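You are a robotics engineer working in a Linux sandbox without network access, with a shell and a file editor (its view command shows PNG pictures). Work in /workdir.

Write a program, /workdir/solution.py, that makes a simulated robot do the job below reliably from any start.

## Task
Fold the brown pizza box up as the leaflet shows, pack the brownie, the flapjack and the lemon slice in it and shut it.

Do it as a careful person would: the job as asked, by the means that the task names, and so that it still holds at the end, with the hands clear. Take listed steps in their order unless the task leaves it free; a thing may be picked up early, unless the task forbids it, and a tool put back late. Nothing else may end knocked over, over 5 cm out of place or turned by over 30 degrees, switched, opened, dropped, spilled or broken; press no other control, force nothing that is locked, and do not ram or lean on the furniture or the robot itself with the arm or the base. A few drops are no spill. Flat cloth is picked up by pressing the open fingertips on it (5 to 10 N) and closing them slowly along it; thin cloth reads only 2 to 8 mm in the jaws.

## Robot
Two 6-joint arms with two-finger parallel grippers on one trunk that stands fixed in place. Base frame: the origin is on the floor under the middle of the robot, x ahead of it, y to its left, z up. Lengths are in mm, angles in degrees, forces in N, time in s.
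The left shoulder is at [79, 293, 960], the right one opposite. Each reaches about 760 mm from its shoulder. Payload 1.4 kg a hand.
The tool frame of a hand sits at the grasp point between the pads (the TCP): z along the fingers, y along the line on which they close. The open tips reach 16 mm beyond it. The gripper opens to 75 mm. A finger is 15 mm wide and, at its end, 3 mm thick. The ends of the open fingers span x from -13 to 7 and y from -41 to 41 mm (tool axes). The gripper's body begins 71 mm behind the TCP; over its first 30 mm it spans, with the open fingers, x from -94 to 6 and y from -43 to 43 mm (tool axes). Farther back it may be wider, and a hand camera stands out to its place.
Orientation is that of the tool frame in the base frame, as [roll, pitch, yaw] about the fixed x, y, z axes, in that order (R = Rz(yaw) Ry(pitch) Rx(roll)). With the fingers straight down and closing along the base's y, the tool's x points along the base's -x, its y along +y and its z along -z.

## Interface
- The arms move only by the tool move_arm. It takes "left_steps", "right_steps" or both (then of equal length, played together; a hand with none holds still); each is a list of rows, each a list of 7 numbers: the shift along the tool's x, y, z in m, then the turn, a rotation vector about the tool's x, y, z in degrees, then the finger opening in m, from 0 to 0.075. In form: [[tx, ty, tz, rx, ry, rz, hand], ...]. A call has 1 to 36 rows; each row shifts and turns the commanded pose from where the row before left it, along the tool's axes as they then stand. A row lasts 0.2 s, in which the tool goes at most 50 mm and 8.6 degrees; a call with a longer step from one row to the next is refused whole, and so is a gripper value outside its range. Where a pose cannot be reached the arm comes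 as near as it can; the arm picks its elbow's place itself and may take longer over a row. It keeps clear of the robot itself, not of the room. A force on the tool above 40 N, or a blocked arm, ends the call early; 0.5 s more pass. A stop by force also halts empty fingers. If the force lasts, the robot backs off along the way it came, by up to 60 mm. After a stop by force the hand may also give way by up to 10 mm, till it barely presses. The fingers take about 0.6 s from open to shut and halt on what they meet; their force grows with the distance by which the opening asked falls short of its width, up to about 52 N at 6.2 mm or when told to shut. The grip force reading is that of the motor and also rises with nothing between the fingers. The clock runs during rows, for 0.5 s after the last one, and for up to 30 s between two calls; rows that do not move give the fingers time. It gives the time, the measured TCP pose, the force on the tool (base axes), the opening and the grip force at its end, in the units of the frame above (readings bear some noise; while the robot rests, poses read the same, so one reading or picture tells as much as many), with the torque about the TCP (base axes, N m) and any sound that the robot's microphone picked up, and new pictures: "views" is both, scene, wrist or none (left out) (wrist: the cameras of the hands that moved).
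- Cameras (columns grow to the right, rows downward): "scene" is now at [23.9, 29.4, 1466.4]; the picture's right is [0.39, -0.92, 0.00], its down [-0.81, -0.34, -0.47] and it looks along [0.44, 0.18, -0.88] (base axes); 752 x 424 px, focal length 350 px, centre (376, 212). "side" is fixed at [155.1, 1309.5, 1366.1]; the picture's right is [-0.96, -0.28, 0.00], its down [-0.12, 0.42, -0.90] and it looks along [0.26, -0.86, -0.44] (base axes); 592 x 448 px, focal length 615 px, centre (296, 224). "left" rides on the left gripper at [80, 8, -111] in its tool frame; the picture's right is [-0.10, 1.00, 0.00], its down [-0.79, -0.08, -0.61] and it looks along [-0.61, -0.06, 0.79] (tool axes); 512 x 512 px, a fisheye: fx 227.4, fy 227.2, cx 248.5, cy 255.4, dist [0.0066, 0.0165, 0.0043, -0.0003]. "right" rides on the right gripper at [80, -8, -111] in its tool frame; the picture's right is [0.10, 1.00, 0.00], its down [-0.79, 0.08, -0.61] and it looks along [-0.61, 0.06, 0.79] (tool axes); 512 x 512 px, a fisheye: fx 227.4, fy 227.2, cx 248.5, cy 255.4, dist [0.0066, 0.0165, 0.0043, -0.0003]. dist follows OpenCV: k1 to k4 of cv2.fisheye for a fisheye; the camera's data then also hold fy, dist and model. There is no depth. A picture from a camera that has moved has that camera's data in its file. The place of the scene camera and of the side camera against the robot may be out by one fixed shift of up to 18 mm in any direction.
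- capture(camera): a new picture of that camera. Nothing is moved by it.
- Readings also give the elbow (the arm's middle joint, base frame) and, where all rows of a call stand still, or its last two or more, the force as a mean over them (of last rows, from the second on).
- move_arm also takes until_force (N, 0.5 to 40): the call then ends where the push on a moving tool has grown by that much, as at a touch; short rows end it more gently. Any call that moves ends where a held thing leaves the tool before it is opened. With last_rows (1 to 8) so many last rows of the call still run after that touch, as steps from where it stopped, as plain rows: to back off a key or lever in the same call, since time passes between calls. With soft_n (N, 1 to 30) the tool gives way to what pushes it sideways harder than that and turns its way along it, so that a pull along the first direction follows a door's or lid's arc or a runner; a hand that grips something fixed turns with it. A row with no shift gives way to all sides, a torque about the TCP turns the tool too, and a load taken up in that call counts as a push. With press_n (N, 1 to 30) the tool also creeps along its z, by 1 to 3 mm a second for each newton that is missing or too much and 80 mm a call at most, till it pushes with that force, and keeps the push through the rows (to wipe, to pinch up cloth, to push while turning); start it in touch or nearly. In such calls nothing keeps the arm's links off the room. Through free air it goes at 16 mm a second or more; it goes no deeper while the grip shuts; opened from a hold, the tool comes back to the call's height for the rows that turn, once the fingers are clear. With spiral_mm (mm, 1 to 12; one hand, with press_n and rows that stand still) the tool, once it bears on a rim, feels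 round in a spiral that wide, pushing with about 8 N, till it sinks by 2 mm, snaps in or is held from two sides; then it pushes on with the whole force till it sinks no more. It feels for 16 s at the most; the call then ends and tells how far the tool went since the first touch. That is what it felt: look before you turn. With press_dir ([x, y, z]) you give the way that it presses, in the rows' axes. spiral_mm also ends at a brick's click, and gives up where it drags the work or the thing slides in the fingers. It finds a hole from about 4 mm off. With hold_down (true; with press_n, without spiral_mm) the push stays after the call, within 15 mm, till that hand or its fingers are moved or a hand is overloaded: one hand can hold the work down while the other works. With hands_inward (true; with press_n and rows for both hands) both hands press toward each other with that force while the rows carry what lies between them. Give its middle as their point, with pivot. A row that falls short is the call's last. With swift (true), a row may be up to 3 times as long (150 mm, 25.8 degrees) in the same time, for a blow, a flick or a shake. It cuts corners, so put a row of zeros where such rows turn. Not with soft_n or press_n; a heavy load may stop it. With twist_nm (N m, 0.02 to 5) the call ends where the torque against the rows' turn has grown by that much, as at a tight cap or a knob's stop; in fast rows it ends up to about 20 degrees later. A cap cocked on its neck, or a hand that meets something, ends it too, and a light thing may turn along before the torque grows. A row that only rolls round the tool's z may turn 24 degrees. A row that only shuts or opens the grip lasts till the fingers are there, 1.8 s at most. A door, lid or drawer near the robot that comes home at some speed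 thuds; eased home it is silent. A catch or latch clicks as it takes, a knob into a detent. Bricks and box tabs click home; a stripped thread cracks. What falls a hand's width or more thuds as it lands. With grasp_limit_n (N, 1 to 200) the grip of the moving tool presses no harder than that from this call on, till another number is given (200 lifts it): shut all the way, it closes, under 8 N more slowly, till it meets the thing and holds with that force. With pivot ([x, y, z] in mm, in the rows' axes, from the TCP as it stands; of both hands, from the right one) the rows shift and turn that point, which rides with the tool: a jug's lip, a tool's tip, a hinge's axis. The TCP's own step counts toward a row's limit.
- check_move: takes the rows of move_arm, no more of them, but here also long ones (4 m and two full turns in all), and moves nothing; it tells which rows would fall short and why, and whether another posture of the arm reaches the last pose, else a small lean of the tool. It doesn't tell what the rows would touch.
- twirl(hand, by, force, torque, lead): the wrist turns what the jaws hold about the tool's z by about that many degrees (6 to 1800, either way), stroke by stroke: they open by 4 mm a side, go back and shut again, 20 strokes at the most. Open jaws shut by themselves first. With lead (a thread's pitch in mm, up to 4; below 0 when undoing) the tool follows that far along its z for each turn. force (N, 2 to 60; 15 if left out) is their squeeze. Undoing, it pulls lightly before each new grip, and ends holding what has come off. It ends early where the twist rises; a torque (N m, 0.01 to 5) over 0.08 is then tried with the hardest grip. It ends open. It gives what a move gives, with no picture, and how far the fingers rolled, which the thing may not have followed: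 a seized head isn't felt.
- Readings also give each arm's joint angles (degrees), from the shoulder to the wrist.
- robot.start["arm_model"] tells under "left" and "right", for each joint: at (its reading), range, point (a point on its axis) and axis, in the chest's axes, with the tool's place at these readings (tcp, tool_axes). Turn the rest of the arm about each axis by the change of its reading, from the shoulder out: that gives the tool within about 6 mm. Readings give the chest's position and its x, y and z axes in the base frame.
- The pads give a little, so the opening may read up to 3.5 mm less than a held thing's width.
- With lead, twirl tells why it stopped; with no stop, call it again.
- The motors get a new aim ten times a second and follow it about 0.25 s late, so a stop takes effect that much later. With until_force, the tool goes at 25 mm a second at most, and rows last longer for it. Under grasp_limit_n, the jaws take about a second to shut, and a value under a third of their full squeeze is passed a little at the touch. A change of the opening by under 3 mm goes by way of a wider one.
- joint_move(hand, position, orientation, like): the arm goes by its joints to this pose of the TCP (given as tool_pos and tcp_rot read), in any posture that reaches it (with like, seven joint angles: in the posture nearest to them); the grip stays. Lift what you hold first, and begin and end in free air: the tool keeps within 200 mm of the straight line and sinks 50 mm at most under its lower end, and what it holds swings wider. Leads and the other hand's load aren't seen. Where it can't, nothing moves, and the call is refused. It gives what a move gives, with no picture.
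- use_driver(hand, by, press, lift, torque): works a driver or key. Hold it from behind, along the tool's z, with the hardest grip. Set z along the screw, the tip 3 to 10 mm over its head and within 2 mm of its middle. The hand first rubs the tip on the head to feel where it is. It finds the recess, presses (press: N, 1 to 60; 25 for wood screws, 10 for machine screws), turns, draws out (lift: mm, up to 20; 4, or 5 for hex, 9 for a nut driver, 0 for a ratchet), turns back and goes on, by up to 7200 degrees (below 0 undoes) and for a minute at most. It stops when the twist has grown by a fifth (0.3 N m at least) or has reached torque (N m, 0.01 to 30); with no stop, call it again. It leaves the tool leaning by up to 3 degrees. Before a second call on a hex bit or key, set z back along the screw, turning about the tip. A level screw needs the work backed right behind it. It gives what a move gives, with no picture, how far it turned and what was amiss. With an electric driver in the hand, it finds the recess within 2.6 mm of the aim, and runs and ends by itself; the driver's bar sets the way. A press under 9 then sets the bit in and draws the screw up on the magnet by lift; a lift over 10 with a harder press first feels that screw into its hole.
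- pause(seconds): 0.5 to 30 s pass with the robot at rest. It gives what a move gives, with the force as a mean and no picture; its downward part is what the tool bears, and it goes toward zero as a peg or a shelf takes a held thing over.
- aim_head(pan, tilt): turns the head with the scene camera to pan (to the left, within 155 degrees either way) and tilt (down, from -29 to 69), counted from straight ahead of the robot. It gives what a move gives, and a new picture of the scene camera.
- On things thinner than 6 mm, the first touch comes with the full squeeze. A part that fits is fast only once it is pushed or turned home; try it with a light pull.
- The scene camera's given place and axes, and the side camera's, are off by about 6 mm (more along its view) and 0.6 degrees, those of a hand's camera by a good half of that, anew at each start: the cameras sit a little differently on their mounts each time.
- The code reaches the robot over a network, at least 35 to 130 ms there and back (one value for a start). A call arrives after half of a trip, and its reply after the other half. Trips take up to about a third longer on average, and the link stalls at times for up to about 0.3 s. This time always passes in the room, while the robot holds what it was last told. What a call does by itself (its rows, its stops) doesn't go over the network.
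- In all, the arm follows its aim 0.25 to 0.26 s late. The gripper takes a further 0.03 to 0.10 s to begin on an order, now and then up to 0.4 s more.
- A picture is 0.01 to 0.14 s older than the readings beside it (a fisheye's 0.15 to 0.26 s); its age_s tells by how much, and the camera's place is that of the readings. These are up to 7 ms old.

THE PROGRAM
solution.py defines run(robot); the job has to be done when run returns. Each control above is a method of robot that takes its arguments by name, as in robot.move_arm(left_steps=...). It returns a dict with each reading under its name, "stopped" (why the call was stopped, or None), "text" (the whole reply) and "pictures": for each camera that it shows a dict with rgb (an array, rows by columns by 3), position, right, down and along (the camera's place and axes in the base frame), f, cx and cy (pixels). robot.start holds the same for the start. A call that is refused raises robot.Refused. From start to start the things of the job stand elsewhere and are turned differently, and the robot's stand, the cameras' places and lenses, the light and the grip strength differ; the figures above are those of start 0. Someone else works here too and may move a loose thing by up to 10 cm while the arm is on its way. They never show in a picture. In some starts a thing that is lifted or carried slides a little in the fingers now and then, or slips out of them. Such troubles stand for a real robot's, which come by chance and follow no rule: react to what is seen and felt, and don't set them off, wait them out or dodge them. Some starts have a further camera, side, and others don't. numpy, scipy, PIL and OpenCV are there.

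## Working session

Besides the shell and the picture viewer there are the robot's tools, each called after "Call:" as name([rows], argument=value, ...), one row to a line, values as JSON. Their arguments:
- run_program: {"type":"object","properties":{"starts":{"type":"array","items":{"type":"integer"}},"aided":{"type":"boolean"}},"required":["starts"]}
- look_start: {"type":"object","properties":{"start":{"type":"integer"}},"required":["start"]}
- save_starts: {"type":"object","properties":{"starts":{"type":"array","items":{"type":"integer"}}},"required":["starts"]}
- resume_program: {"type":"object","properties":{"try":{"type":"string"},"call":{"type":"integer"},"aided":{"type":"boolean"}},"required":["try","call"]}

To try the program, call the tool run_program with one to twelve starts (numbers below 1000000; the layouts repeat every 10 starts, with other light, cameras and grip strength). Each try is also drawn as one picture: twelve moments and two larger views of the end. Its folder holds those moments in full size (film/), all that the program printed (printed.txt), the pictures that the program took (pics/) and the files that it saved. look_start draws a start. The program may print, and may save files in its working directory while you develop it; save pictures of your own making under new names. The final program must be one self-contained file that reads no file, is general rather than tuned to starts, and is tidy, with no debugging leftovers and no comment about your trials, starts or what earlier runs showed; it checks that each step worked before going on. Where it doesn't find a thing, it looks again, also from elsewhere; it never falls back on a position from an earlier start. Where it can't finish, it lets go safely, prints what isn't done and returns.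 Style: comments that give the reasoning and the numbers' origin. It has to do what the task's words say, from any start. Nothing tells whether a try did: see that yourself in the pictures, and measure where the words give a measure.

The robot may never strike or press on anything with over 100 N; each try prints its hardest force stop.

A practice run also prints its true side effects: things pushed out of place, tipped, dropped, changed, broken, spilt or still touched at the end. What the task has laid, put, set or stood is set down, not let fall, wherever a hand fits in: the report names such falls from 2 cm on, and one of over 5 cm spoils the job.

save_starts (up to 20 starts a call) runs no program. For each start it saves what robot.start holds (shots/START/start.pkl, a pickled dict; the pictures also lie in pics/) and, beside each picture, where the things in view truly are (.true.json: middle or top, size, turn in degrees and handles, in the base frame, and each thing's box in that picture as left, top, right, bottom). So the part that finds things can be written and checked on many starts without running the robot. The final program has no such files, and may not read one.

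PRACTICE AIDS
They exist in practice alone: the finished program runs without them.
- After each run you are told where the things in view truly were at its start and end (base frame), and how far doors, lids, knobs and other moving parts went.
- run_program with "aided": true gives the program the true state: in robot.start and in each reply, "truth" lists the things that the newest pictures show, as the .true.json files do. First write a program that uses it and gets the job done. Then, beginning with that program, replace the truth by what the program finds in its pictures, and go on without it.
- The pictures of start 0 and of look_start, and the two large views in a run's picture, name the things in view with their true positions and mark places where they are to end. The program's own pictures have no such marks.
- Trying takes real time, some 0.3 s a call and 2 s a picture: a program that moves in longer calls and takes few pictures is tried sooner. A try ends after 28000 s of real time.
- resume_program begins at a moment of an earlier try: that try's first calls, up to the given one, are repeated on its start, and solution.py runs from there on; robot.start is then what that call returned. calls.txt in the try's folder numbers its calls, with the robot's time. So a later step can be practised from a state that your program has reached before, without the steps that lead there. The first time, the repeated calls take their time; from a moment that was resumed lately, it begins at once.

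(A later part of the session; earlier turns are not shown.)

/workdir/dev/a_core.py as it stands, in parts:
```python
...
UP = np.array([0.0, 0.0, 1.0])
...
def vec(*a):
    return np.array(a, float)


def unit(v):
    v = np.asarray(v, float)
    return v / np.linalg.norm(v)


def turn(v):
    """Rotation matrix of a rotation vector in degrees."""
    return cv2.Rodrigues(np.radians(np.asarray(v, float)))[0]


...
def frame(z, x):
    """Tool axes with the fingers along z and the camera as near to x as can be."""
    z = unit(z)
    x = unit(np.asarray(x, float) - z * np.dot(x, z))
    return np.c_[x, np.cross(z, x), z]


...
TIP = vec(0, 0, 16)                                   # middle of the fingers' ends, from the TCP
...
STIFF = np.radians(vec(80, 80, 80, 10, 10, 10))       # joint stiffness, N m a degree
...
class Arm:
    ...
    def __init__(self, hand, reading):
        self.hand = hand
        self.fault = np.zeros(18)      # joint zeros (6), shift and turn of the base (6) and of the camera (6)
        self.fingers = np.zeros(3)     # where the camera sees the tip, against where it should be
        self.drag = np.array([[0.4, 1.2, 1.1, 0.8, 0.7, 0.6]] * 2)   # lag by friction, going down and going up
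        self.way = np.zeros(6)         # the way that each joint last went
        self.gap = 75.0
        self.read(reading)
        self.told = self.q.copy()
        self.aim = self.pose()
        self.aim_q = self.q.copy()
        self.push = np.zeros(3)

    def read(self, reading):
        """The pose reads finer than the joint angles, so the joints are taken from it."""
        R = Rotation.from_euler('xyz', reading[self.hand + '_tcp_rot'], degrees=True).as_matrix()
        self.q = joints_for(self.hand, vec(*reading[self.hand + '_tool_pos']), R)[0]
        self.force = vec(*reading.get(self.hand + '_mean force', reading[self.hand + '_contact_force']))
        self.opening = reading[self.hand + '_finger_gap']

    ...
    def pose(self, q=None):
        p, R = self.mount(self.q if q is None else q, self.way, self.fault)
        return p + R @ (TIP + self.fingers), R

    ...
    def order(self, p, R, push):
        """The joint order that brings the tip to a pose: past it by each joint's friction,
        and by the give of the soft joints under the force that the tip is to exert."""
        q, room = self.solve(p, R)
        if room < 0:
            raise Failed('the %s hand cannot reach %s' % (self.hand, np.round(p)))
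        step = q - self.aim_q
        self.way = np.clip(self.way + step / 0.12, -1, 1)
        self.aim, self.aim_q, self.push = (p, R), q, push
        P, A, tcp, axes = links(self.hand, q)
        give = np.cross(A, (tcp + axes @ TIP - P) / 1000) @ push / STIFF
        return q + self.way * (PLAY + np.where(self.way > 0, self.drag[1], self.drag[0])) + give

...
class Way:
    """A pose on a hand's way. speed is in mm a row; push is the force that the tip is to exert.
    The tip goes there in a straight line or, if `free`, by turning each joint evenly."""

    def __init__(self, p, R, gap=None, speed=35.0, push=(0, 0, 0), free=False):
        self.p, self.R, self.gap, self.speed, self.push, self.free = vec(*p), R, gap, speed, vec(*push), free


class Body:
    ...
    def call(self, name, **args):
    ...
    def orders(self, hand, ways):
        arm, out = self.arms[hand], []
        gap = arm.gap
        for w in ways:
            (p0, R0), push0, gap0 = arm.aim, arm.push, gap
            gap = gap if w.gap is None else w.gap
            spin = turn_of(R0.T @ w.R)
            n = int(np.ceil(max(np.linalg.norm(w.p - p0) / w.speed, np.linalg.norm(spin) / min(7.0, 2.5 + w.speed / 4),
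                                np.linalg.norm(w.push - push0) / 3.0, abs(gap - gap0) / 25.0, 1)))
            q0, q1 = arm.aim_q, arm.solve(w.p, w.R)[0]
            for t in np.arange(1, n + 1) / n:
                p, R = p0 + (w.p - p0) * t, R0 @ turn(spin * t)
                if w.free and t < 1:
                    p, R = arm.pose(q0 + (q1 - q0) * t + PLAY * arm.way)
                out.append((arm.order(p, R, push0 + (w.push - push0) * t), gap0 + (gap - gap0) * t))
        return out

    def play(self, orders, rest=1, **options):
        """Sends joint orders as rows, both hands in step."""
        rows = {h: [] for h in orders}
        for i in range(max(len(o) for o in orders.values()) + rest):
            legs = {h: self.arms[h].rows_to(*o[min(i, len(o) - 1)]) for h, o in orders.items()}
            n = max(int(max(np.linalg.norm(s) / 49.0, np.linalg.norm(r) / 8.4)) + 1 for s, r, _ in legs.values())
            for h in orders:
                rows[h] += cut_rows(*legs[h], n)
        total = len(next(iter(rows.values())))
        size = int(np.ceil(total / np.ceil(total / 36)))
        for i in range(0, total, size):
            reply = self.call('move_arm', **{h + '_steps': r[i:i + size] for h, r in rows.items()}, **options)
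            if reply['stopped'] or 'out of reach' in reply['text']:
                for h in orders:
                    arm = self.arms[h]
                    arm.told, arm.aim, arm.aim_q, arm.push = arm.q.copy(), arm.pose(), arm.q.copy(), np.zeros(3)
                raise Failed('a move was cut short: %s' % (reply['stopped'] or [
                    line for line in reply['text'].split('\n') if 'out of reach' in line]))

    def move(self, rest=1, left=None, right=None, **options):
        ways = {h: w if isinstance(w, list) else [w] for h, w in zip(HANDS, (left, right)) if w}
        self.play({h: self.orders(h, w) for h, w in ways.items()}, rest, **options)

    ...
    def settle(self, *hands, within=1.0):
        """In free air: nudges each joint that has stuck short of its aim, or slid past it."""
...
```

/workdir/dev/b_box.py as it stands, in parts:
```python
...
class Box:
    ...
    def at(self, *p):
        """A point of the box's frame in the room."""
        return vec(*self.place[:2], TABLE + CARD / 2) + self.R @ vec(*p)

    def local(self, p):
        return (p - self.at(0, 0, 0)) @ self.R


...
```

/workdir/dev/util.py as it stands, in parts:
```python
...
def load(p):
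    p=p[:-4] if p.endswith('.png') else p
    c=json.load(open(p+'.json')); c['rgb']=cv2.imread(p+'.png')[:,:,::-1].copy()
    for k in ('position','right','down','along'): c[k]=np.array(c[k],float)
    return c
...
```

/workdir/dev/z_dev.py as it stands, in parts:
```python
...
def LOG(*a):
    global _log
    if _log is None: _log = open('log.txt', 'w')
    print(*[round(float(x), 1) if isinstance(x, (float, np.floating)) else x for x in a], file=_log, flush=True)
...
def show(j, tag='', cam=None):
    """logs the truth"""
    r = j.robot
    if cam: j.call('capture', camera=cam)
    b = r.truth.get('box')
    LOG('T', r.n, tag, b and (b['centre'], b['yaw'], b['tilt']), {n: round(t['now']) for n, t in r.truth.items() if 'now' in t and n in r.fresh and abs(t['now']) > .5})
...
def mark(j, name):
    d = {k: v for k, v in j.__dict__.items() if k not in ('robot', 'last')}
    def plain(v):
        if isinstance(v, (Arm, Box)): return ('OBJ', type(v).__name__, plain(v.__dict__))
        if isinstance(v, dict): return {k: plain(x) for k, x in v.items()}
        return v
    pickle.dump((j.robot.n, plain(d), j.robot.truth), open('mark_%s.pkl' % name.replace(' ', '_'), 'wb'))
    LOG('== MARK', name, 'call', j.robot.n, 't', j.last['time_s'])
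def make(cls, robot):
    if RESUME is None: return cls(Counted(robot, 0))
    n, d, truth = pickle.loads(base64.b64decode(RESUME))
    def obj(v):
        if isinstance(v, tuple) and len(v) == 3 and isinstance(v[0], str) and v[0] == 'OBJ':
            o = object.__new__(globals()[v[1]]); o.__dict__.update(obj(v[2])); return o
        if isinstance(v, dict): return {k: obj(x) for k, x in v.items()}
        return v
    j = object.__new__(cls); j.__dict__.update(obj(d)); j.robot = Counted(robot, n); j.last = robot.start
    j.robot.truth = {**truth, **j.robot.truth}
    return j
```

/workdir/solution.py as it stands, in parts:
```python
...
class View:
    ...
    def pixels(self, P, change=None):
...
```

Call:
run_program(starts=[0])

```text
start 0: the program ran to its end; ended at 11 s after 6 calls; force stops 0; side effects: none; picture: runs/024_start0/film.png
truly, at the start (base frame, mm): brown pizza box middle [458.0, 228.0, 741.0], turned -4.0 degrees; brownie middle [405.0, -169.0, 750.0], turned -7.0 degrees; brown pizza box inside top [458.0, 230.0, 743.0], turned -4.0 degrees; flapjack middle [408.0, -67.0, 750.0], turned -80.0 degrees; lemon slice middle [685.0, -142.0, 750.0], turned 64.0 degrees; brown pizza box left side middle [340.0, 236.0, 741.0], turned to 0.0 degrees (shut 90.0, open 0.0); brown pizza box left front ear middle [332.0, 114.0, 741.0], turned to -0.0 degrees (shut 90.0, open 0.0); brown pizza box front wall middle [450.0, 105.0, 741.0], turned to -0.0 degrees (shut 90.0, open 0.0); brown pizza box wall top middle [448.0, 75.0, 741.0], turned to -0.0 degrees (shut 90.0, open 0.0); brown pizza box inner wall middle [446.0, 46.0, 741.0], turned to -0.0 degrees (shut 90.0, open 0.0); brown pizza box left back ear middle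 [348.0, 358.0, 741.0], turned to 0.0 degrees (shut 90.0, open 0.0); brown pizza box back wall middle [466.0, 351.0, 741.0], turned to -0.0 degrees (shut 90.0, open 0.0); brown pizza box right side middle [576.0, 220.0, 741.0], turned to 0.0 degrees (shut 90.0, open 0.0); brown pizza box right front ear middle [567.0, 98.0, 741.0], turned to -0.0 degrees (shut 90.0, open 0.0); brown pizza box right back ear middle [584.0, 342.0, 741.0], turned to 0.0 degrees (shut 90.0, open 0.0); brown pizza box left lid wing middle [367.0, 480.0, 741.0], turned to 0.0 degrees (shut 90.0, open 0.0)
truly, at the end (base frame, mm): brown pizza box middle [458.0, 228.0, 741.0], turned -4.0 degrees; brownie middle [405.0, -169.0, 750.0], turned -7.0 degrees; brown pizza box inside top [458.0, 230.0, 743.0], turned -4.0 degrees; flapjack middle [408.0, -67.0, 750.0], turned -80.0 degrees; lemon slice middle [685.0, -142.0, 750.0], turned 64.0 degrees; brown pizza box lid flap middle [482.0, 582.0, 741.0], turned to 0.0 degrees (shut 90.0, open 0.0); brown pizza box left lid wing middle [367.0, 480.0, 741.0], turned to 0.0 degrees (shut 90.0, open 0.0); brown pizza box lid middle [474.0, 469.0, 741.0], turned to 0.0 degrees (shut 90.0, open 0.0)
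truly, parts that move: brown pizza box left side turns from 90 (shut) to 0 (open) degrees: 0 at the start, 0 to 0 on the way, 0 at the end; brown pizza box left front ear turns from 90 (shut) to 0 (open) degrees: -0 at the start, -0 to -0 on the way, -0 at the end; brown pizza box front wall turns from 90 (shut) to 0 (open) degrees: -0 at the start, -0 to -0 on the way, -0 at the end; brown pizza box wall top turns from 90 (shut) to 0 (open) degrees: -0 at the start, -0 to -0 on the way, -0 at the end; brown pizza box inner wall turns from 90 (shut) to 0 (open) degrees: -0 at the start, -0 to -0 on the way, -0 at the end; brown pizza box left back ear turns from 90 (shut) to 0 (open) degrees: 0 at the start, 0 to 0 on the way, 0 at the end; brown pizza box back wall turns from 90 (shut) to 0 (open) degrees: -0 at the start, -0 to -0 on the way, -0 at the end; brown pizza box right side turns from 90 (shut) to 0 (open) degrees: 0 at the start, 0 to 0 on the way, 0 at the end
```

```bash
cd /workdir; cat > tmp/h.py <<'E'
import sys,pickle,glob; sys.path.insert(0,'/workdir')
from solution import *
ims=[]
for k,f in enumerate(sorted(glob.glob('runs/024*/v*.pkl'))):
    rgb,lens,p,R,(tp,tR),q=pickle.load(open(f,'rb'))
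    v=object.__new__(View); v.lens,v.p,v.R=lens,p,R
    a=tR[:,0] if k==0 else tR[:,1]
    i,j=np.meshgrid(np.arange(-130,130,.5),np.arange(-290,30,.5))
    o=tp+(0 if k==0 else -44*tR[:,0])
    uv=v.pixels(o+i[...,None]*a+j[...,None]*tR[:,2]).astype(np.float32)
    im=cv2.remap(rgb,uv[...,0],uv[...,1],cv2.INTER_CUBIC); im=(255*(im/200).clip(0,1)**.55).astype(np.uint8).copy()
    for t in range(-120,130,20): cv2.line(im,((t+130)*2,0),((t+130)*2,640),(255,0,0) if t==0 else (0,150,0),1) if t%40==0 else 0
    for t in range(-280,30,40): cv2.line(im,(0,(t+290)*2),(520,(t+290)*2),(255,0,0) if t==0 else (0,150,0),1)
    ims.append(im)
cv2.imwrite('tmp/a.png',np.hstack(ims)[...,::-1])
E
python3 tmp/h.py
```

```text
(no output)
```

View /workdir/tmp/a.png

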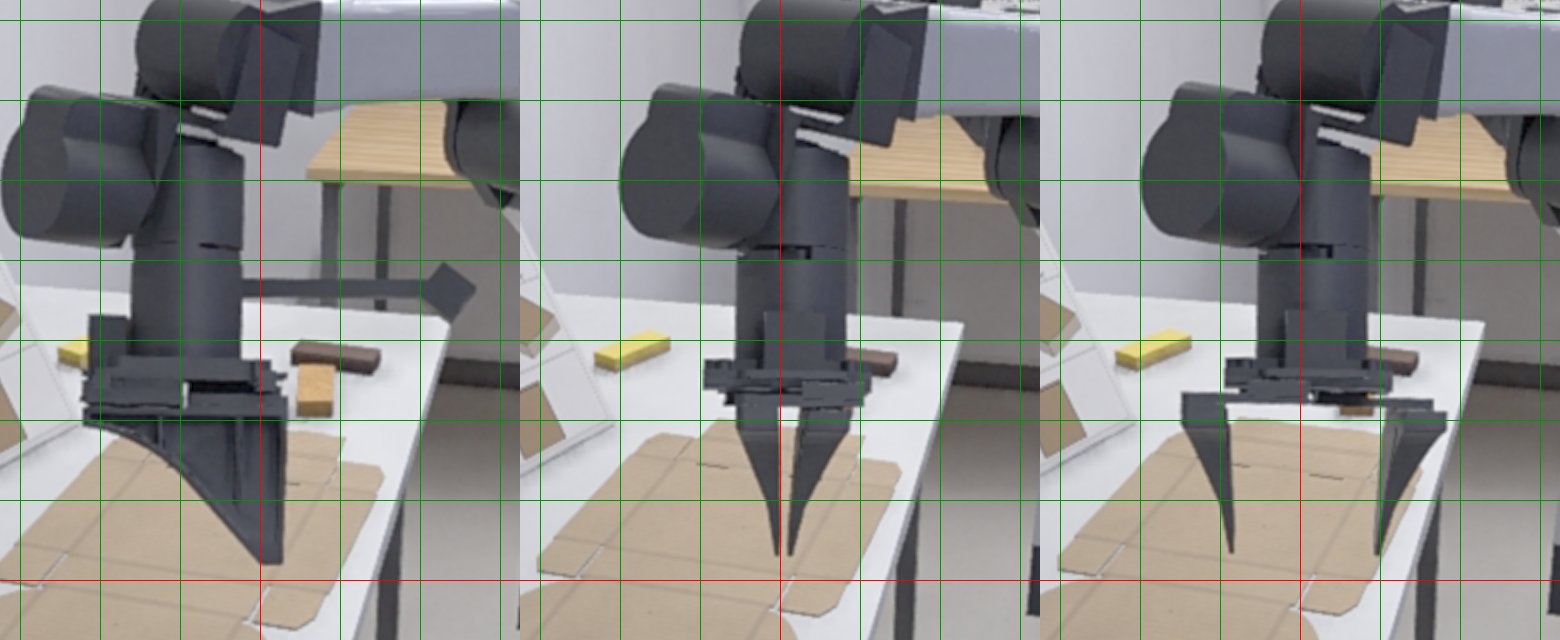

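```bash
cd /workdir; for r in 019 022; do echo "=== $r"; sed -n '/^def run/,/^RESUME/p' runs/${r}_start4/solution.py | grep -v ^RESUME; cut -c1-230 runs/${r}_start4/log.txt; done; for r in 020 021; do echo == $r; cut -c1-230 runs/${r}_start4/log.txt; done
```

```text
=== 019
def run(robot):
    j = make(Eyes, robot); b = j.box
    j.call('aim_head', pan=12, tilt=58)
    X, Y = b.R[:, 0], b.R[:, 1]
    h = 'left'; O = Y; C = b.at(-112, 93.1, 0)
    def way(s, phi, gap, z=1.45, cmd=None, **k):
        R = turn(np.cross(O, UP) * phi) @ frame(-UP, -X)
        out = R[:, 1] * np.sign(R[:, 1] @ O)
        return Way(C + O * s + z * UP + out * gap / 2, R, gap if cmd is None else cmd, **k)
    def info(tag):
        a = j.arms[h]; p, R = a.pose(); o = R[:, 1] * np.sign(R[:, 1] @ O) * a.opening / 2
        LOG('  ', j.robot.n, tag, 'grip', j.last['left_grasp_force'], 'gap', a.opening, 'cmd', a.gap, 'in', b.local(p - o), 'out', b.local(p + o), 'lean', np.degrees(np.arcsin(unit(o)[2])), 'F', a.force @ b.R)
    j.move(left=[way(-11, -4, 75, 60, free=True)])
    for limit, lean0, rate in ((4, -1, 7), (4, 0, 3), (7, -1, 7), (7, 0, 3)):
        LOG('try', limit, lean0, rate)
        j.move(left=[way(-11, -4, 75, 30), way(-11, -4, 75, 11, speed=12)], grasp_limit_n=200); j.settle(h)
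        j.move(left=[way(-11, -4, 75, -1, speed=3), way(-11, -4, 75, 3.5, push=-11 * UP)]); info('press')
        P = -11 * UP
        j.move(left=[way(-11 + i * .4, -4 + i * .3, 75 - i * 9 / 6, max(1.45, 3.5 - i * .5), push=P - 1.5 * O) for i in range(1, 7)]); info('pinch0')
        j.move(left=[way(-7, t, 66, cmd=58, push=P - O) for t in np.linspace(-2, lean0, 4)], grasp_limit_n=limit, rest=2); info('pinch'); show(j, 'pinch', 'left')
        j.move(left=[way(-5 + t / 15, t, 64, 1, cmd=58, push=P) for t in np.arange(rate, 42.1, rate)], rest=0); info('up'); show(j, 'up', 'left')
        if j.robot.truth['back ear-']['now'] > 20: break
        j.move(left=[way(-5, 42, 64, 10, cmd=75)], grasp_limit_n=200)
    mark(j, 'p45')
    a = j.arms[h]; j.move(left=[Way(*a.aim, 75, push=a.push)], rest=3); where(j, h); show(j, 'open', 'left')
    j.call('pause', seconds=10); show(j, 'later', 'left')

try 4 -1 7
   34 press grip 0.2 gap 75.2 cmd 75.0 in [-111.4   81.6    4.2] out [-111.1  156.6   -0.4] lean -3.5 F [0.2 0.  3.9]
   35 pinch0 grip 4.9 gap 66.5 cmd 66.0 in [-112.1   84.6    2.5] out [-112.   151.1    0.1] lean -2.1 F [ 2.   3.8 11. ]
   36 pinch grip 4.7 gap 66.5 cmd 58.0 in [-111.9   85.1    2.4] out [-111.9  151.6    0.6] lean -1.6 F [ 2.   3.7 10.8]
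T 37 pinch ([388.0, 133.0, 742.0], -11.0, 0) {'back ear-': 1}
   38 up grip 0.1 gap 57.2 cmd 58.0 in [-111.2   85.8    2.8] out [-110.5  129.5   39.7] lean 40.2 F [-2.3  0.5 14.7]
T 39 up ([389.0, 133.0, 742.0], -11.0, 0) {'back ear-': 15}
try 4 0 3
   45 press grip 0.1 gap 74.9 cmd 75.0 in [-117.5   82.2    4.2] out [-117.9  157.    -0.2] lean -3.4 F [-2.7 -0.8  6.1]
   46 pinch0 grip 0.1 gap 65.7 cmd 66.0 in [-117.8   84.7    2.6] out [-117.8  150.4    0.1] lean -2.2 F [ 0.1  5.4 10.6]
   47 pinch grip 6.1 gap 63.6 cmd 58.0 in [-117.8   85.7    2.4] out [-117.9  149.3    1.3] lean -0.9 F [ 1.9  3.4 10. ]
T 48 pinch ([389.0, 133.0, 742.0], -11.0, 0) {'back ear-': 17}
   49 up grip 0.0 gap 58.4 cmd 58.0 in [-116.8   87.9    3. ] out [-115.7  132.2   41.1] lean 40.6 F [-2.3  1.4 13.5]
T 50 up ([389.0, 131.0, 742.0], -11.0, 0) {'back ear-': 20}
try 7 -1 7
   55 press grip 0.1 gap 74.9 cmd 75.0 in [-114.    83.     4.8] out [-114.   157.7   -0.2] lean -3.8 F [ 0.3 -1.7  6.4]
   56 pinch0 grip 0.0 gap 66.0 cmd 66.0 in [-114.8   85.7    2.5] out [-114.7  151.6   -0.2] lean -2.4 F [ 1.1  4.1 10.6]
   57 pinch grip 5.9 gap 58.6 cmd 58.0 in [-114.6   87.6    2.4] out [-114.7  146.1    0.4] lean -2.0 F [2.7 3.3 9.6]
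T 58 pinch ([392.0, 131.0, 742.0], -11.0, 0) {'back ear-': 20}
   59 up grip 0.1 gap 56.8 cmd 58.0 in [-113.6   85.5    2.5] out [-112.1  129.2   38.7] lean 39.6 F [-3.   0.5 14.5]
T 60 up ([392.0, 131.0, 742.0], -11.0, 0) {'back ear-': 63}
== MARK p45 call 60 t 103.8
  61  l at [-112.9  112.3   27.3] miss [-0.9 -2.3  4.8] lag [-0.1  2.7  0.6 -8.  -4.6  2.9] F [-1.9  1.3 15.8] gap 73.4
T 62 open ([392.0, 131.0, 742.0], -11.0, 0) {'back ear-': 29}
T 64 later ([392.0, 131.0, 742.0], -11.0, 0) {'back ear-': 29}
=== 022
def run(robot):
    j = make(Eyes, robot); b = j.box
    j.call('aim_head', pan=12, tilt=58)
    X, Y = b.R[:, 0], b.R[:, 1]
    h = 'left'; O = X; C = b.at(91.6, 20, 0)
    def way(s, phi, gap, z=1.45, cmd=None, **k):
        R = turn(np.cross(O, UP) * phi) @ frame(-UP, Y)
        out = R[:, 1] * np.sign(R[:, 1] @ O)
        return Way(C + O * s + z * UP + out * gap / 2, R, gap if cmd is None else cmd, **k)
    def info(tag):
        a = j.arms[h]; p, R = a.pose(); o = R[:, 1] * np.sign(R[:, 1] @ O) * a.opening / 2
        LOG('  ', j.robot.n, tag, 'grip', j.last['left_grasp_force'], 'gap', a.opening, 'cmd', a.gap, 'in', b.local(p - o), 'out', b.local(p + o), 'lean', np.degrees(np.arcsin(unit(o)[2])), 'F', a.force @ b.R)
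    j.move(left=[way(-16, -4, 75, 60, free=True)])
    for limit, lean0, rate in ((8, -1.5, 7), (8, -1.5, 7), (8, -1.5, 7)):
        LOG('try', limit, lean0, rate)
        j.move(left=[way(-16, -4, 75, 30), way(-16, -4, 75, 11, speed=12)], grasp_limit_n=200); j.settle(h)
        j.move(left=[way(-16, -4, 75, -1, speed=3), way(-16, -4, 75, 3.5, push=-13 * UP)]); info('press')
        P = -13 * UP
        j.move(left=[way(-16 + i * .8, -4 + i * .3, 75 - i * 12 / 6, max(1.45, 3.5 - i * .5), push=P - 1.5 * O) for i in range(1, 7)]); info('pinch0')
        j.move(left=[way(-9, t, 61, cmd=50, push=P - O) for t in np.linspace(-2, lean0, 2)], grasp_limit_n=limit, rest=2); info('pinch')
        j.move(left=[way(-8 + t / 15, t, 58, 1, cmd=50, push=P) for t in np.arange(rate - .5, 36.1, rate - .1)], rest=0); info('up'); show(j, 'up', 'left')
        j.move(left=[way(-5, 35, 60, 10, cmd=75)], grasp_limit_n=200, rest=2); show(j, 'open', 'left')
        if j.robot.truth['side+']['now'] > 25: break
    mark(j, 'a')

try 8 -1.5 7
   34 press grip 0.1 gap 74.6 cmd 75.0 in [74.4 18.6  7.5] out [148.8  19.1   1.8] lean -4.3 F [-1.5  0.8 11. ]
   35 pinch0 grip 4.9 gap 63.7 cmd 63.0 in [80.9 18.   3.3] out [144.6  18.2   1.5] lean -1.7 F [ 5.9 -1.6 12.8]
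   36 pinch grip 6.8 gap 59.1 cmd 50.0 in [84.7 17.9  3.5] out [143.8  18.1   2.6] lean -0.9 F [ 6.1 -1.1 13.4]
   37 up grip 0.1 gap 51.4 cmd 50.0 in [79.6 19.   1.9] out [122.9  18.7  29.5] lean 32.6 F [ 1.1 -0.7 13.9]
T 38 up ([388.0, 133.0, 741.0], -11.0, 0) {}
T 40 open ([387.0, 134.0, 741.0], -11.0, 0) {}
try 8 -1.5 7
   45 press grip 0.1 gap 75.1 cmd 75.0 in [76.8 19.7  6.4] out [151.7  20.4   1.6] lean -3.6 F [-1.7  0.2 10.2]
   46 pinch0 grip 0.1 gap 62.2 cmd 63.0 in [81.3 18.3  3.5] out [143.5  18.6   1.5] lean -1.9 F [ 8.1 -1.9 13.2]
   47 pinch grip 7.9 gap 60.7 cmd 50.0 in [81.8 18.5  3.4] out [142.5  18.8   2.1] lean -1.3 F [ 5.1 -0.7 12.5]
   48 up grip 0.2 gap 54.2 cmd 50.0 in [77.6 19.1  1.8] out [123.5  18.7  30.7] lean 32.2 F [ 0.7 -1.4 16.2]
T 49 up ([387.0, 134.0, 741.0], -11.0, 0) {}
T 51 open ([387.0, 134.0, 741.0], -11.0, 0) {}
try 8 -1.5 7
   56 press grip 0.0 gap 74.5 cmd 75.0 in [76.8 19.7  6.8] out [151.2  19.6   1.8] lean -3.9 F [ 0.7 -1.1 10.7]
   57 pinch0 grip 0.0 gap 62.6 cmd 63.0 in [81.  18.6  3.6] out [143.6  18.3   1.4] lean -2.0 F [ 3.1  0.4 13.3]
   58 pinch grip 6.9 gap 60.6 cmd 50.0 in [82.1 18.6  3.5] out [142.7  18.4   2.2] lean -1.3 F [ 6.4 -0.8 12.7]
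   59 up grip 0.1 gap 51.8 cmd 50.0 in [77.2 19.4  1.4] out [121.3  19.   28.5] lean 31.6 F [ 0.2  0.  14.9]
T 60 up ([387.0, 134.0, 741.0], -11.0, 0) {}
T 62 open ([387.0, 134.0, 741.0], -11.0, 0) {}
== MARK a call 62 t 105.1
== 020
   61 open grip 0.0 gap 74.6 cmd 75.0 in [-117.7   89.     2. ] out [-117.7  163.6    2.5] lean 0.4 F [-4.   0.2 10.7]
   62 shut grip 48.6 gap 2.2 cmd 0.0 in [-116.6   91.9    3.1] out [-116.6   94.1    3.1] lean 0.7 F [0.4 2.3 2.5]
T 63 90 ([392.0, 131.0, 742.0], -11.0, 0) {'back ear-': 90}
T 65 rel ([393.0, 121.0, 742.0], -10.0, 0) {'back ear-': 47}
   67 20 grip 55.9 gap 1.8 cmd 0.0 in [-113.7   82.3   18.8] out [-113.7   84.    19.4] lean 19.3 F [-3.   1.3  1.3]
T 68 20 ([389.0, 127.0, 742.0], -12.0, 0) {'back ear-': 109}
T 70 rel ([389.0, 122.0, 742.0], -11.0, 0) {'back ear-': 54}
   72 40 grip 56.4 gap 2.2 cmd 0.0 in [-113.    76.9   16.9] out [-112.9   78.6   18.3] lean 39.7 F [-2.8  0.8  3.4]
T 73 40 ([390.0, 129.0, 741.0], -12.0, 0) {'back ear-': 130}
T 75 rel ([389.0, 127.0, 741.0], -11.0, 0) {'back ear-': 67}
   77 55 grip 55.8 gap 1.9 cmd 0.0 in [-111.8   73.9   12.8] out [-111.8   75.    14.4] lean 54.7 F [-2.6  2.3  2.8]
T 78 55 ([391.0, 129.0, 742.0], -12.0, 0) {'back ear-': 144}
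T 80 rel ([389.0, 129.0, 742.0], -11.0, 0) {'back ear-': 73}
T 82 later ([389.0, 129.0, 742.0], -11.0, 0) {'back ear-': 73}
== 021
   61 open grip 0.0 gap 74.6 cmd 75.0 in [-117.7   89.     2. ] out [-117.7  163.6    2.5] lean 0.4 F [-4.   0.2 10.7]
   62 shut grip 48.6 gap 2.2 cmd 0.0 in [-116.6   91.9    3.1] out [-116.6   94.1    3.1] lean 0.7 F [0.4 2.3 2.5]
T 63 90 ([392.0, 131.0, 742.0], -11.0, 0) {'back ear-': 90}
T 65 rel ([392.0, 124.0, 741.0], -10.0, 0) {'back ear-': 50}
  67 30 l at [-111.3   80.5   22.6] miss [ 0.7 -2.6  5.3] lag [-0.   1.8 -0.2 -0.6  1.   1.1] F [-2.6  0.4  5. ] gap 2.0
T 68 held ([392.0, 129.0, 741.0], -12.0, 0) {'back ear-': 120}
T 70 rel ([392.0, 127.0, 741.0], -11.0, 0) {'back ear-': 61}
  72 30 l at [-112.7   79.5   18.3] miss [-0.7 -3.6  0.9] lag [-0.1  1.4 -0.8  0.6  1.5  1.1] F [-3.1  1.5  1.5] gap 2.3
T 74 held 30 s ([393.0, 127.0, 742.0], -12.0, 0) {'back ear-': 119}
T 76 rel ([393.0, 125.0, 741.0], -11.0, 0) {'back ear-': 70}
  78 30 l at [-113.5   79.7   18.3] miss [-1.5 -3.4  1. ] lag [-0.1  1.3 -0.8  0.4  1.5  1.2] F [-2.7  1.8  2.3] gap 2.2
T 81 held 60 s ([394.0, 126.0, 741.0], -12.0, 0) {'back ear-': 119}
T 83 rel ([394.0, 124.0, 742.0], -11.0, 0) {'back ear-': 70}
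  85 30 l at [-112.6   80.1   19.1] miss [-0.6 -3.   1.8] lag [ 0.   1.2 -0.4 -0.1  1.4  1.1] F [-2.3  1.6  1.4] gap 2.0
  86 -40 l at [-113.6  109.4   16. ] miss [-1.6  3.5  0.7] lag [ 0.3  1.1 -0.7  0.2 -1.2 -1.1] F [-2.2 -1.8  0.9] gap 2.0
  87 0 l at [-114.9   89.7   21.1] miss [-2.9 -3.4  1.1] lag [ 0.3 -0.6  0.3 -0.8  1.8  1. ] F [ 3.3 -0.4  0.9] gap 2.0
  88 30 l at [-113.3   80.5   19. ] miss [-1.3 -2.6  1.7] lag [ 0.1  1.3 -0.6  0.1  1.4  1.1] F [-3.5  1.3  1.7] gap 2.0
  89 -40 l at [-112.5  109.7   16.9] miss [-0.5  3.8  1.5] lag [ 0.1  1.4 -0.6  0.3 -1.5 -1.2] F [-1.7 -2.2  1.2] gap 2.0
  90 0 l at [-114.6   88.9   21.2] miss [-2.6 -4.2  1.2] lag [ 0.3 -0.5  0.2 -0.6  2.1  1.2] F [3.1 0.3 0.2] gap 2.0
  91 30 l at [-114.1   81.2   19.2] miss [-2.1 -1.9  1.9] lag [ 0.2  1.3 -0.6 -0.2  1.5  1.2] F [-2.2  0.8  3.7] gap 2.0
  92 -40 l at [-112.9  108.7   16.2] miss [-0.9  2.7  0.9] lag [ 0.1  1.1 -0.6  0.2 -1.2 -1.1] F [-1.8 -2.3  1.6] gap 2.0
  93 0 l at [-114.4   89.5   21.7] miss [-2.4 -3.6  1.7] lag [ 0.3 -0.5  0.4 -0.9  2.   1.3] F [2.7 0.6 0.3] gap 2.0
  94 30 l at [-114.4   81.2   19.4] miss [-2.4 -1.9  2.1] lag [ 0.2  1.4 -0.7 -0.1  1.5  1.1] F [-2.6  0.4  2.2] gap 2.0
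T 95 flexed ([394.0, 129.0, 742.0], -11.0, 0) {'side-': 1, 'back ear-': 119}
T 97 rel ([394.0, 127.0, 742.0], -11.0, 0) {'back ear-': 70}
```

```bash
cd /workdir/dev; cat > e.py <<'E'
def run(robot):
    j = make(Eyes, robot); b = j.box
    j.call('aim_head', pan=12, tilt=58)
    X, Y = b.R[:, 0], b.R[:, 1]
    h = 'left'; O = X; C = b.at(91.6, 40, 0); name = 'side+'
    def way(s, phi, gap, z=1.45, cmd=None, **k):
        R = turn(np.cross(O, UP) * phi) @ frame(-UP, Y)
        out = R[:, 1] * np.sign(R[:, 1] @ O)
        return Way(C + O * s + z * UP + out * gap / 2, R, gap if cmd is None else cmd, **k)
    def info(tag):
        a = j.arms[h]; p, R = a.pose(); o = R[:, 1] * np.sign(R[:, 1] @ O) * a.opening / 2
        LOG('  ', j.robot.n, tag, 'grip', j.last['left_grasp_force'], 'gap', a.opening, 'in', b.local(p - o), 'out', b.local(p + o), 'lean', np.degrees(np.arcsin(unit(o)[2])), 'F', a.force @ b.R)
    j.move(left=[way(-18, -4, 75, 60, free=True)])
    for N, H, limit in ((16, 4, 11), (16, 4, 11)):
        LOG('try', N, H, limit)
        j.move(left=[way(-18, -4, 75, 30), way(-18, -4, 75, 11, speed=12)], grasp_limit_n=200); j.settle(h)
        P = -N * UP
        j.move(left=[way(-18, -4, 75, -1, speed=3), way(-18, -4, 75, 3.5, push=P)]); info('press')
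        j.move(left=[way(-18 + i * .6, -4 + i * .3, 75 - i * 9 / 6, max(1.45, 3.5 - i * .5), push=P - H * O * i / 6) for i in range(1, 7)]); info('pinch0')
        j.move(left=[way(-13, t, 64, cmd=50, push=P - H * O) for t in np.linspace(-2, -1.5, 2)], grasp_limit_n=limit, rest=2); info('pinch')
        for ts in ((2, 6, 10), (15, 20), (27, 34)):
            j.move(left=[way(-12 + t / 15, t, 63, 1, cmd=50, push=P - H * O) for t in ts], rest=0); info('up'); show(j, 'up', 'left')
        j.move(left=[way(-10, 34, 60, 10, cmd=75)], grasp_limit_n=200, rest=2); show(j, 'open', 'left')
        if j.robot.truth[name]['now'] > 8: break
    mark(j, 'a')
E
../mk -r 006 cal e.py; cat >> dry <<'E'
E
./dry
```

```text
resume 006_start4 call 27
dry ok {'left': np.float64(18.3), 'leftlag': np.float64(15.7)}
```

Call:
resume_program(try="006_start4", call=27, aided=true)

```text
start 4: the program ran to its end; ended at 78 s after 17 calls; force stops 0; side effects: none; picture: runs/025_start4/film.png
truly, at the start (base frame, mm): brown pizza box middle [389.0, 133.0, 741.0], turned -11.0 degrees; brownie middle [327.0, -165.0, 750.0], turned 137.0 degrees; brown pizza box inside top [389.0, 135.0, 743.0], turned -11.0 degrees; flapjack middle [475.0, -177.0, 750.0], turned 128.0 degrees; lemon slice middle [594.0, -144.0, 750.0], turned 126.0 degrees; brown pizza box left side middle [273.0, 156.0, 741.0], turned to 0.0 degrees (shut 90.0, open 0.0); brown pizza box back wall middle [412.0, 254.0, 741.0], turned to -0.0 degrees (shut 90.0, open 0.0); brown pizza box left back ear middle [296.0, 276.0, 741.0], turned to 0.0 degrees (shut 90.0, open 0.0); brown pizza box right side middle [505.0, 110.0, 741.0], turned to 0.0 degrees (shut 90.0, open 0.0); brown pizza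 box front wall middle [365.0, 12.0, 741.0], turned to -0.0 degrees (shut 90.0, open 0.0); brown pizza box left front ear middle [249.0, 35.0, 741.0], turned to -0.0 degrees (shut 90.0, open 0.0); brown pizza box right back ear middle [528.0, 230.0, 741.0], turned to 0.0 degrees (shut 90.0, open 0.0); brown pizza box wall top middle [359.0, -17.0, 741.0], turned to -0.0 degrees (shut 90.0, open 0.0); brown pizza box lid middle [435.0, 370.0, 741.0], turned to 0.0 degrees (shut 90.0, open 0.0); brown pizza box left lid wing middle [330.0, 394.0, 741.0], turned to 0.0 degrees (shut 90.0, open 0.0); brown pizza box inner wall middle [353.0, -46.0, 741.0], turned to -0.0 degrees (shut 90.0, open 0.0)
truly, at the end (base frame, mm): brown pizza box middle [368.0, 140.0, 741.0], turned -12.0 degrees; brownie middle [327.0, -165.0, 750.0], turned 137.0 degrees; brown pizza box inside top [369.0, 142.0, 743.0], turned -12.0 degrees; flapjack middle [475.0, -177.0, 750.0], turned 128.0 degrees; lemon slice middle [594.0, -144.0, 750.0], turned 126.0 degrees; brown pizza box right side middle [484.0, 116.0, 745.0], turned to 8.4 degrees (shut 90.0, open 0.0); brown pizza box right back ear middle [508.0, 236.0, 745.0], turned to 0.1 degrees (shut 90.0, open 0.0); brown pizza box back wall middle [393.0, 261.0, 741.0], turned to 0.0 degrees (shut 90.0, open 0.0); brown pizza box right front ear middle [459.0, -4.0, 745.0], turned to -0.0 degrees (shut 90.0, open 0.0); brown pizza box front wall middle [344.0, 19.0, 742.0], turned to 0.4 degrees (shut 90.0, open 0.0); brown pizza box right lid wing middle [524.0, 358.0, 742.0], turned to 0.0 degrees (shut 90.0, open 0.0); brown pizza box wall top middle [337.0, -10.0, 742.0], turned to -0.0 degrees (shut 90.0, open 0.0); brown pizza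 box left side middle [253.0, 164.0, 742.0], turned to 0.1 degrees (shut 90.0, open 0.0); brown pizza box lid middle [417.0, 376.0, 741.0], turned to -0.0 degrees (shut 90.0, open 0.0); brown pizza box left back ear middle [278.0, 284.0, 742.0], turned to 0.1 degrees (shut 90.0, open 0.0); brown pizza box inner wall middle [332.0, -39.0, 742.0], turned to -0.0 degrees (shut 90.0, open 0.0)
truly, parts that move: brown pizza box left side turns from 90 (shut) to 0 (open) degrees: 0 at the start, 0 to 0.1 on the way, 0.1 at the end; brown pizza box back wall turns from 90 (shut) to 0 (open) degrees: -0 at the start, -0 to 0.1 on the way, 0 at the end; brown pizza box left back ear turns from 90 (shut) to 0 (open) degrees: 0 at the start, 0 to 0.1 on the way, 0.1 at the end; brown pizza box right side turns from 90 (shut) to 0 (open) degrees: 0 at the start, 0 to 21.4 on the way, 8.4 at the end; brown pizza box front wall turns from 90 (shut) to 0 (open) degrees: -0 at the start, -0 to 0.5 on the way, 0.4 at the end; brown pizza box left front ear turns from 90 (shut) to 0 (open) degrees: -0 at the start, -0 to -0 on the way, -0 at the end; brown pizza box right back ear turns from 90 (shut) to 0 (open) degrees: 0 at the start, 0 to 0.1 on the way, 0.1 at the end; brown pizza box wall top turns from 90 (shut) to 0 (open) degrees: -0 at the start, -0 to -0 on the way, -0 at the end
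```

```bash
cd /workdir; cut -c1-200 runs/025_start4/log.txt; dev/vw . -c 96,180,416,420 -k 1.5 -n 2 left
```

```text
try 16 4 11
   34 press grip 0.0 gap 75.1 in [73.4 38.5  6.3] out [148.3  39.    1. ] lean -4.0 F [-1.9  1.4 11.1]
   35 pinch0 grip 10.9 gap 67.8 in [71.5 38.3  2.8] out [139.3  38.8  -0.5] lean -2.8 F [ 6.9 -0.7 14.5]
   36 pinch grip 10.6 gap 67.8 in [70.2 38.4  1.9] out [138.   38.7  -1.2] lean -2.7 F [ 8.5 -1.3 15.3]
   37 up grip 9.4 gap 64.4 in [51.3 40.8  0.9] out [115.5  40.7   5.6] lean 4.2 F [ 6.9 -0.8 17.6]
T 38 up ([366.0, 141.0, 741.0], -12.0, 0) {'side+': 9}
   39 up grip 9.0 gap 63.4 in [50.1 40.9 -0.3] out [111.7  40.7  14.9] lean 13.8 F [ 6.  -0.3 19.3]
T 40 up ([366.0, 141.0, 741.0], -12.0, 0) {'side+': 21}
   41 up grip 0.0 gap 49.4 in [49.5 43.2 -1.6] out [93.7 42.8 20.4] lean 26.5 F [-0.7 -1.  23.6]
T 42 up ([367.0, 141.0, 741.0], -12.0, 0) {'side+': 8}
T 44 open ([368.0, 140.0, 741.0], -12.0, 0) {'side+': 8}
== MARK a call 44 t 78.2
/workdir/runs/025_start4 ['051_left', '053_left', '055_left', '058_left']
```

```bash
cd /workdir/dev; python3 - <<'E'
import re
s=open('a_core.py').read()
s=s.replace("self.push = np.zeros(3)\n\n    def read","self.push = np.zeros(6)\n\n    def read")
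s=s.replace("give = np.cross(A, (tcp + axes @ TIP - P) / 1000) @ push / STIFF","give = (np.cross(A, (tcp + axes @ TIP - P) / 1000) @ push[:3] + A @ push[3:]) / STIFF")
s=s.replace('''speed is in mm a row; push is the force that the tip is to exert.
    The tip goes''','''speed is in mm a row; push is the force that the hand is to exert
    (at the tip, or at the point `at`), and twist a torque on top of it.
    The tip goes''')
s=s.replace('''push=(0, 0, 0), free=False):
        self.p, self.R, self.gap, self.speed, self.push, self.free = vec(*p), R, gap, speed, vec(*push), free''','''push=(0, 0, 0), at=None, twist=(0, 0, 0), free=False):
        self.p, self.R, self.gap, self.speed, self.free = vec(*p), R, gap, speed, free
        self.push = np.r_[push, vec(*twist) + (0 if at is None else np.cross(at - self.p, push) / 1000)]''')
s=s.replace("np.linalg.norm(w.push - push0) / 3.0","np.linalg.norm((w.push - push0) * (1, 1, 1, 5, 5, 5)) / 3.0")
s=s.replace("arm.q.copy(), np.zeros(3)\n                raise","arm.q.copy(), np.zeros(6)\n                raise")
open('a_core.py','w').write(s)
s=open('z_dev.py').read()
s=s.replace("    j.robot.truth = {**truth","    for a in j.arms.values(): a.push = np.r_[a.push, 0, 0, 0][:6]\n    j.robot.truth = {**truth")
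s+='''def true_box(j):
    """aided: box pose and angles from the truth"""
    r = j.robot; t = r.truth.get('box')
    if t and 'box' in r.fresh: j.box.place = vec(t['centre'][0], t['centre'][1], t['yaw'])
    for n, t in r.truth.items():
        if n in j.box.angles and n in r.fresh: j.box.angles[n] = t['now']
def fingers(j, h, tag):
    a = j.arms[h]; p, R = a.pose(); b = j.box; o = R[:, 1] * a.opening / 2
    LOG('  ', j.robot.n, tag, 'grip', j.last[h + '_grasp_force'], 'gap', a.opening, 'tips', b.local(p - o), b.local(p + o), 'z', R[:, 2] @ b.R * 100, 'F', a.force @ b.R, 'lag', a.told - a.q)
'''
open('z_dev.py','w').write(s)
E
cat > e.py <<'E'
def run(robot):
    j = make(Eyes, robot); b = j.box
    b.place = vec(368, 140, -12)
    h = 'left'; name = 'side+'
    def way(s, phi, gap, z=1.45, cmd=None, **k):
        O = b.R[:, 0]; C = b.at(91.6, 30, 0)
        R = turn(np.cross(O, UP) * phi) @ frame(-UP, b.R[:, 1])
        out = R[:, 1] * np.sign(R[:, 1] @ O)
        inner = C + O * s + z * UP
        return Way(inner + out * gap / 2, R, gap if cmd is None else cmd, at=inner, **k)
    for N, H, limit in ((16, 2.5, 10),) * 4:
        O = b.R[:, 0]
        LOG('try', N, H, limit)
        j.move(left=[way(-18, -2, 75, 45), way(-18, -2, 75, 11, speed=12)], grasp_limit_n=200); j.settle(h)
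        P = -N * UP
        j.move(left=[way(-18, -2, 75, -1, speed=3), way(-18, -2, 75, 1.5, push=P)]); fingers(j, h, 'press')
        j.move(left=[way(-17, -1.5, 68, cmd=50, push=P - H * O)], grasp_limit_n=limit, rest=5); fingers(j, h, 'pinch'); show(j, 'pinch', 'left')
        g = j.arms[h].opening
        j.move(left=[way(-16, t, g - t / 8, 1, cmd=50, push=P - H * O) for t in (3, 8, 13, 18, 23)], rest=0); fingers(j, h, 'up'); show(j, 'up', 'left')
        j.move(left=[way(-16, t, g - t / 8, 1, cmd=50, push=P - H * O) for t in (28, 33)], rest=0); fingers(j, h, 'up'); show(j, 'up', 'left')
        j.move(left=[way(-16, 30, 75, 10)], grasp_limit_n=200, rest=2); show(j, 'open', 'left'); true_box(j)
        mark(j, 'a')
        if j.robot.truth[name]['now'] > 25: break
E
../mk -r 025 a e.py; ./dry
```

```text
resume 025_start4 call 44
dry ok {'left': np.float64(28.1), 'leftlag': np.float64(12.0)}
```

Call:
resume_program(try="025_start4", call=44, aided=true)

```text
start 4: the program crashed; ended at 132 s after 42 calls; force stops 1, the hardest at 40 N; side effects: none; picture: runs/026_start4/film.png
truly, at the start (base frame, mm): brown pizza box middle [389.0, 133.0, 741.0], turned -11.0 degrees; brownie middle [327.0, -165.0, 750.0], turned 137.0 degrees; brown pizza box inside top [389.0, 135.0, 743.0], turned -11.0 degrees; flapjack middle [475.0, -177.0, 750.0], turned 128.0 degrees; lemon slice middle [594.0, -144.0, 750.0], turned 126.0 degrees; brown pizza box left side middle [273.0, 156.0, 741.0], turned to 0.0 degrees (shut 90.0, open 0.0); brown pizza box back wall middle [412.0, 254.0, 741.0], turned to -0.0 degrees (shut 90.0, open 0.0); brown pizza box left back ear middle [296.0, 276.0, 741.0], turned to 0.0 degrees (shut 90.0, open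 0.0); brown pizza box right side middle [505.0, 110.0, 741.0], turned to 0.0 degrees (shut 90.0, open 0.0); brown pizza box front wall middle [365.0, 12.0, 741.0], turned to -0.0 degrees (shut 90.0, open 0.0); brown pizza box left front ear middle [249.0, 35.0, 741.0], turned to -0.0 degrees (shut 90.0, open 0.0); brown pizza box right back ear middle [528.0, 230.0, 741.0], turned to 0.0 degrees (shut 90.0, open 0.0); brown pizza box wall top middle [359.0, -17.0, 741.0], turned to -0.0 degrees (shut 90.0, open 0.0); brown pizza box lid middle [435.0, 370.0, 741.0], turned to 0.0 degrees (shut 90.0, open 0.0); brown pizza box left lid wing middle [330.0, 394.0, 741.0], turned to 0.0 degrees (shut 90.0, open 0.0); brown pizza box inner wall middle [353.0, -46.0, 741.0], turned to -0.0 degrees (shut 90.0, open 0.0)
truly, at the end (base frame, mm): brown pizza box middle [324.0, 156.0, 742.0], turned -16.0 degrees; brownie middle [327.0, -165.0, 750.0], turned 137.0 degrees; brown pizza box inside top [325.0, 158.0, 743.0], turned -16.0 degrees; flapjack middle [475.0, -177.0, 750.0], turned 128.0 degrees; lemon slice middle [594.0, -144.0, 750.0], turned 126.0 degrees; brown pizza box right side middle [437.0, 125.0, 749.0], turned to 15.4 degrees (shut 90.0, open 0.0); brown pizza box right back ear middle [470.0, 243.0, 749.0], turned to 0.0 degrees (shut 90.0, open 0.0); brown pizza box back wall middle [357.0, 275.0, 741.0], turned to -0.0 degrees (shut 90.0, open 0.0); brown pizza box right front ear middle [404.0, 7.0, 749.0], turned to -0.0 degrees (shut 90.0, open 0.0); brown pizza box front wall middle [291.0, 37.0, 742.0], turned to 0.2 degrees (shut 90.0, open 0.0); brown pizza box wall top middle [283.0, 9.0, 742.0], turned to -0.1 degrees (shut 90.0, open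 0.0); brown pizza box right lid wing middle [494.0, 363.0, 742.0], turned to 0.1 degrees (shut 90.0, open 0.0); brown pizza box left side middle [210.0, 188.0, 742.0], turned to 0.1 degrees (shut 90.0, open 0.0); brown pizza box inner wall middle [275.0, -20.0, 742.0], turned to -0.1 degrees (shut 90.0, open 0.0); brown pizza box lid middle [389.0, 389.0, 741.0], turned to 0.0 degrees (shut 90.0, open 0.0); brown pizza box left back ear middle [243.0, 306.0, 742.0], turned to 0.1 degrees (shut 90.0, open 0.0)
truly, parts that move: brown pizza box left side turns from 90 (shut) to 0 (open) degrees: 0 at the start, 0 to 0.1 on the way, 0.1 at the end; brown pizza box back wall turns from 90 (shut) to 0 (open) degrees: -0 at the start, -0 to 0.2 on the way, -0 at the end; brown pizza box left back ear turns from 90 (shut) to 0 (open) degrees: 0 at the start, 0 to 0.1 on the way, 0.1 at the end; brown pizza box right side turns from 90 (shut) to 0 (open) degrees: 0 at the start, 0 to 38.4 on the way, 15.4 at the end; brown pizza box front wall turns from 90 (shut) to 0 (open) degrees: -0 at the start, -0 to 0.5 on the way, 0.2 at the end; brown pizza box left front ear turns from 90 (shut) to 0 (open) degrees: -0 at the start, -0 to -0 on the way, -0 at the end; brown pizza box right back ear turns from 90 (shut) to 0 (open) degrees: 0 at the start, 0 to 0.1 on the way, 0 at the end; brown pizza box wall top turns from 90 (shut) to 0 (open) degrees: -0 at the start, -0.1 to -0 on the way, -0.1 at the end
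Traceback (most recent call last):
  File "solution.py", line 666, in run
    j.move(left=[way(-16, t, g - t / 8, 1, cmd=50, push=P - H * O) for t in (3, 8, 13, 18, 23)], rest=0); fingers(j, h, 'up'); show(j, 'up', 'left')
    ~~~~~~^^^^^^^^^^^^^^^^^^^^^^^^^^^^^^^^^^^^^^^^^^^^^^^^^^^^^^^^^^^^^^^^^^^^^^^^^^^^^^^^^^^^^^^^^^^^^^
  File "solution.py", line 235, in move
    self.play({h: self.orders(h, w) for h, w in ways.items()}, rest, **options)
    ~~~~~~~~~^^^^^^^^^^^^^^^^^^^^^^^^^^^^^^^^^^^^^^^^^^^^^^^^^^^^^^^^^^^^^^^^^^
  File "solution.py", line 230, in play
    raise Failed('a move was cut short: %s' % (reply['stopped'] or [
<run_path>.Failed: a move was cut short: stopped in row 5 (left hand): the force on the tool passed its limit at 40 N (the readings are from after the stop); the commanded pose is now the measured one
```

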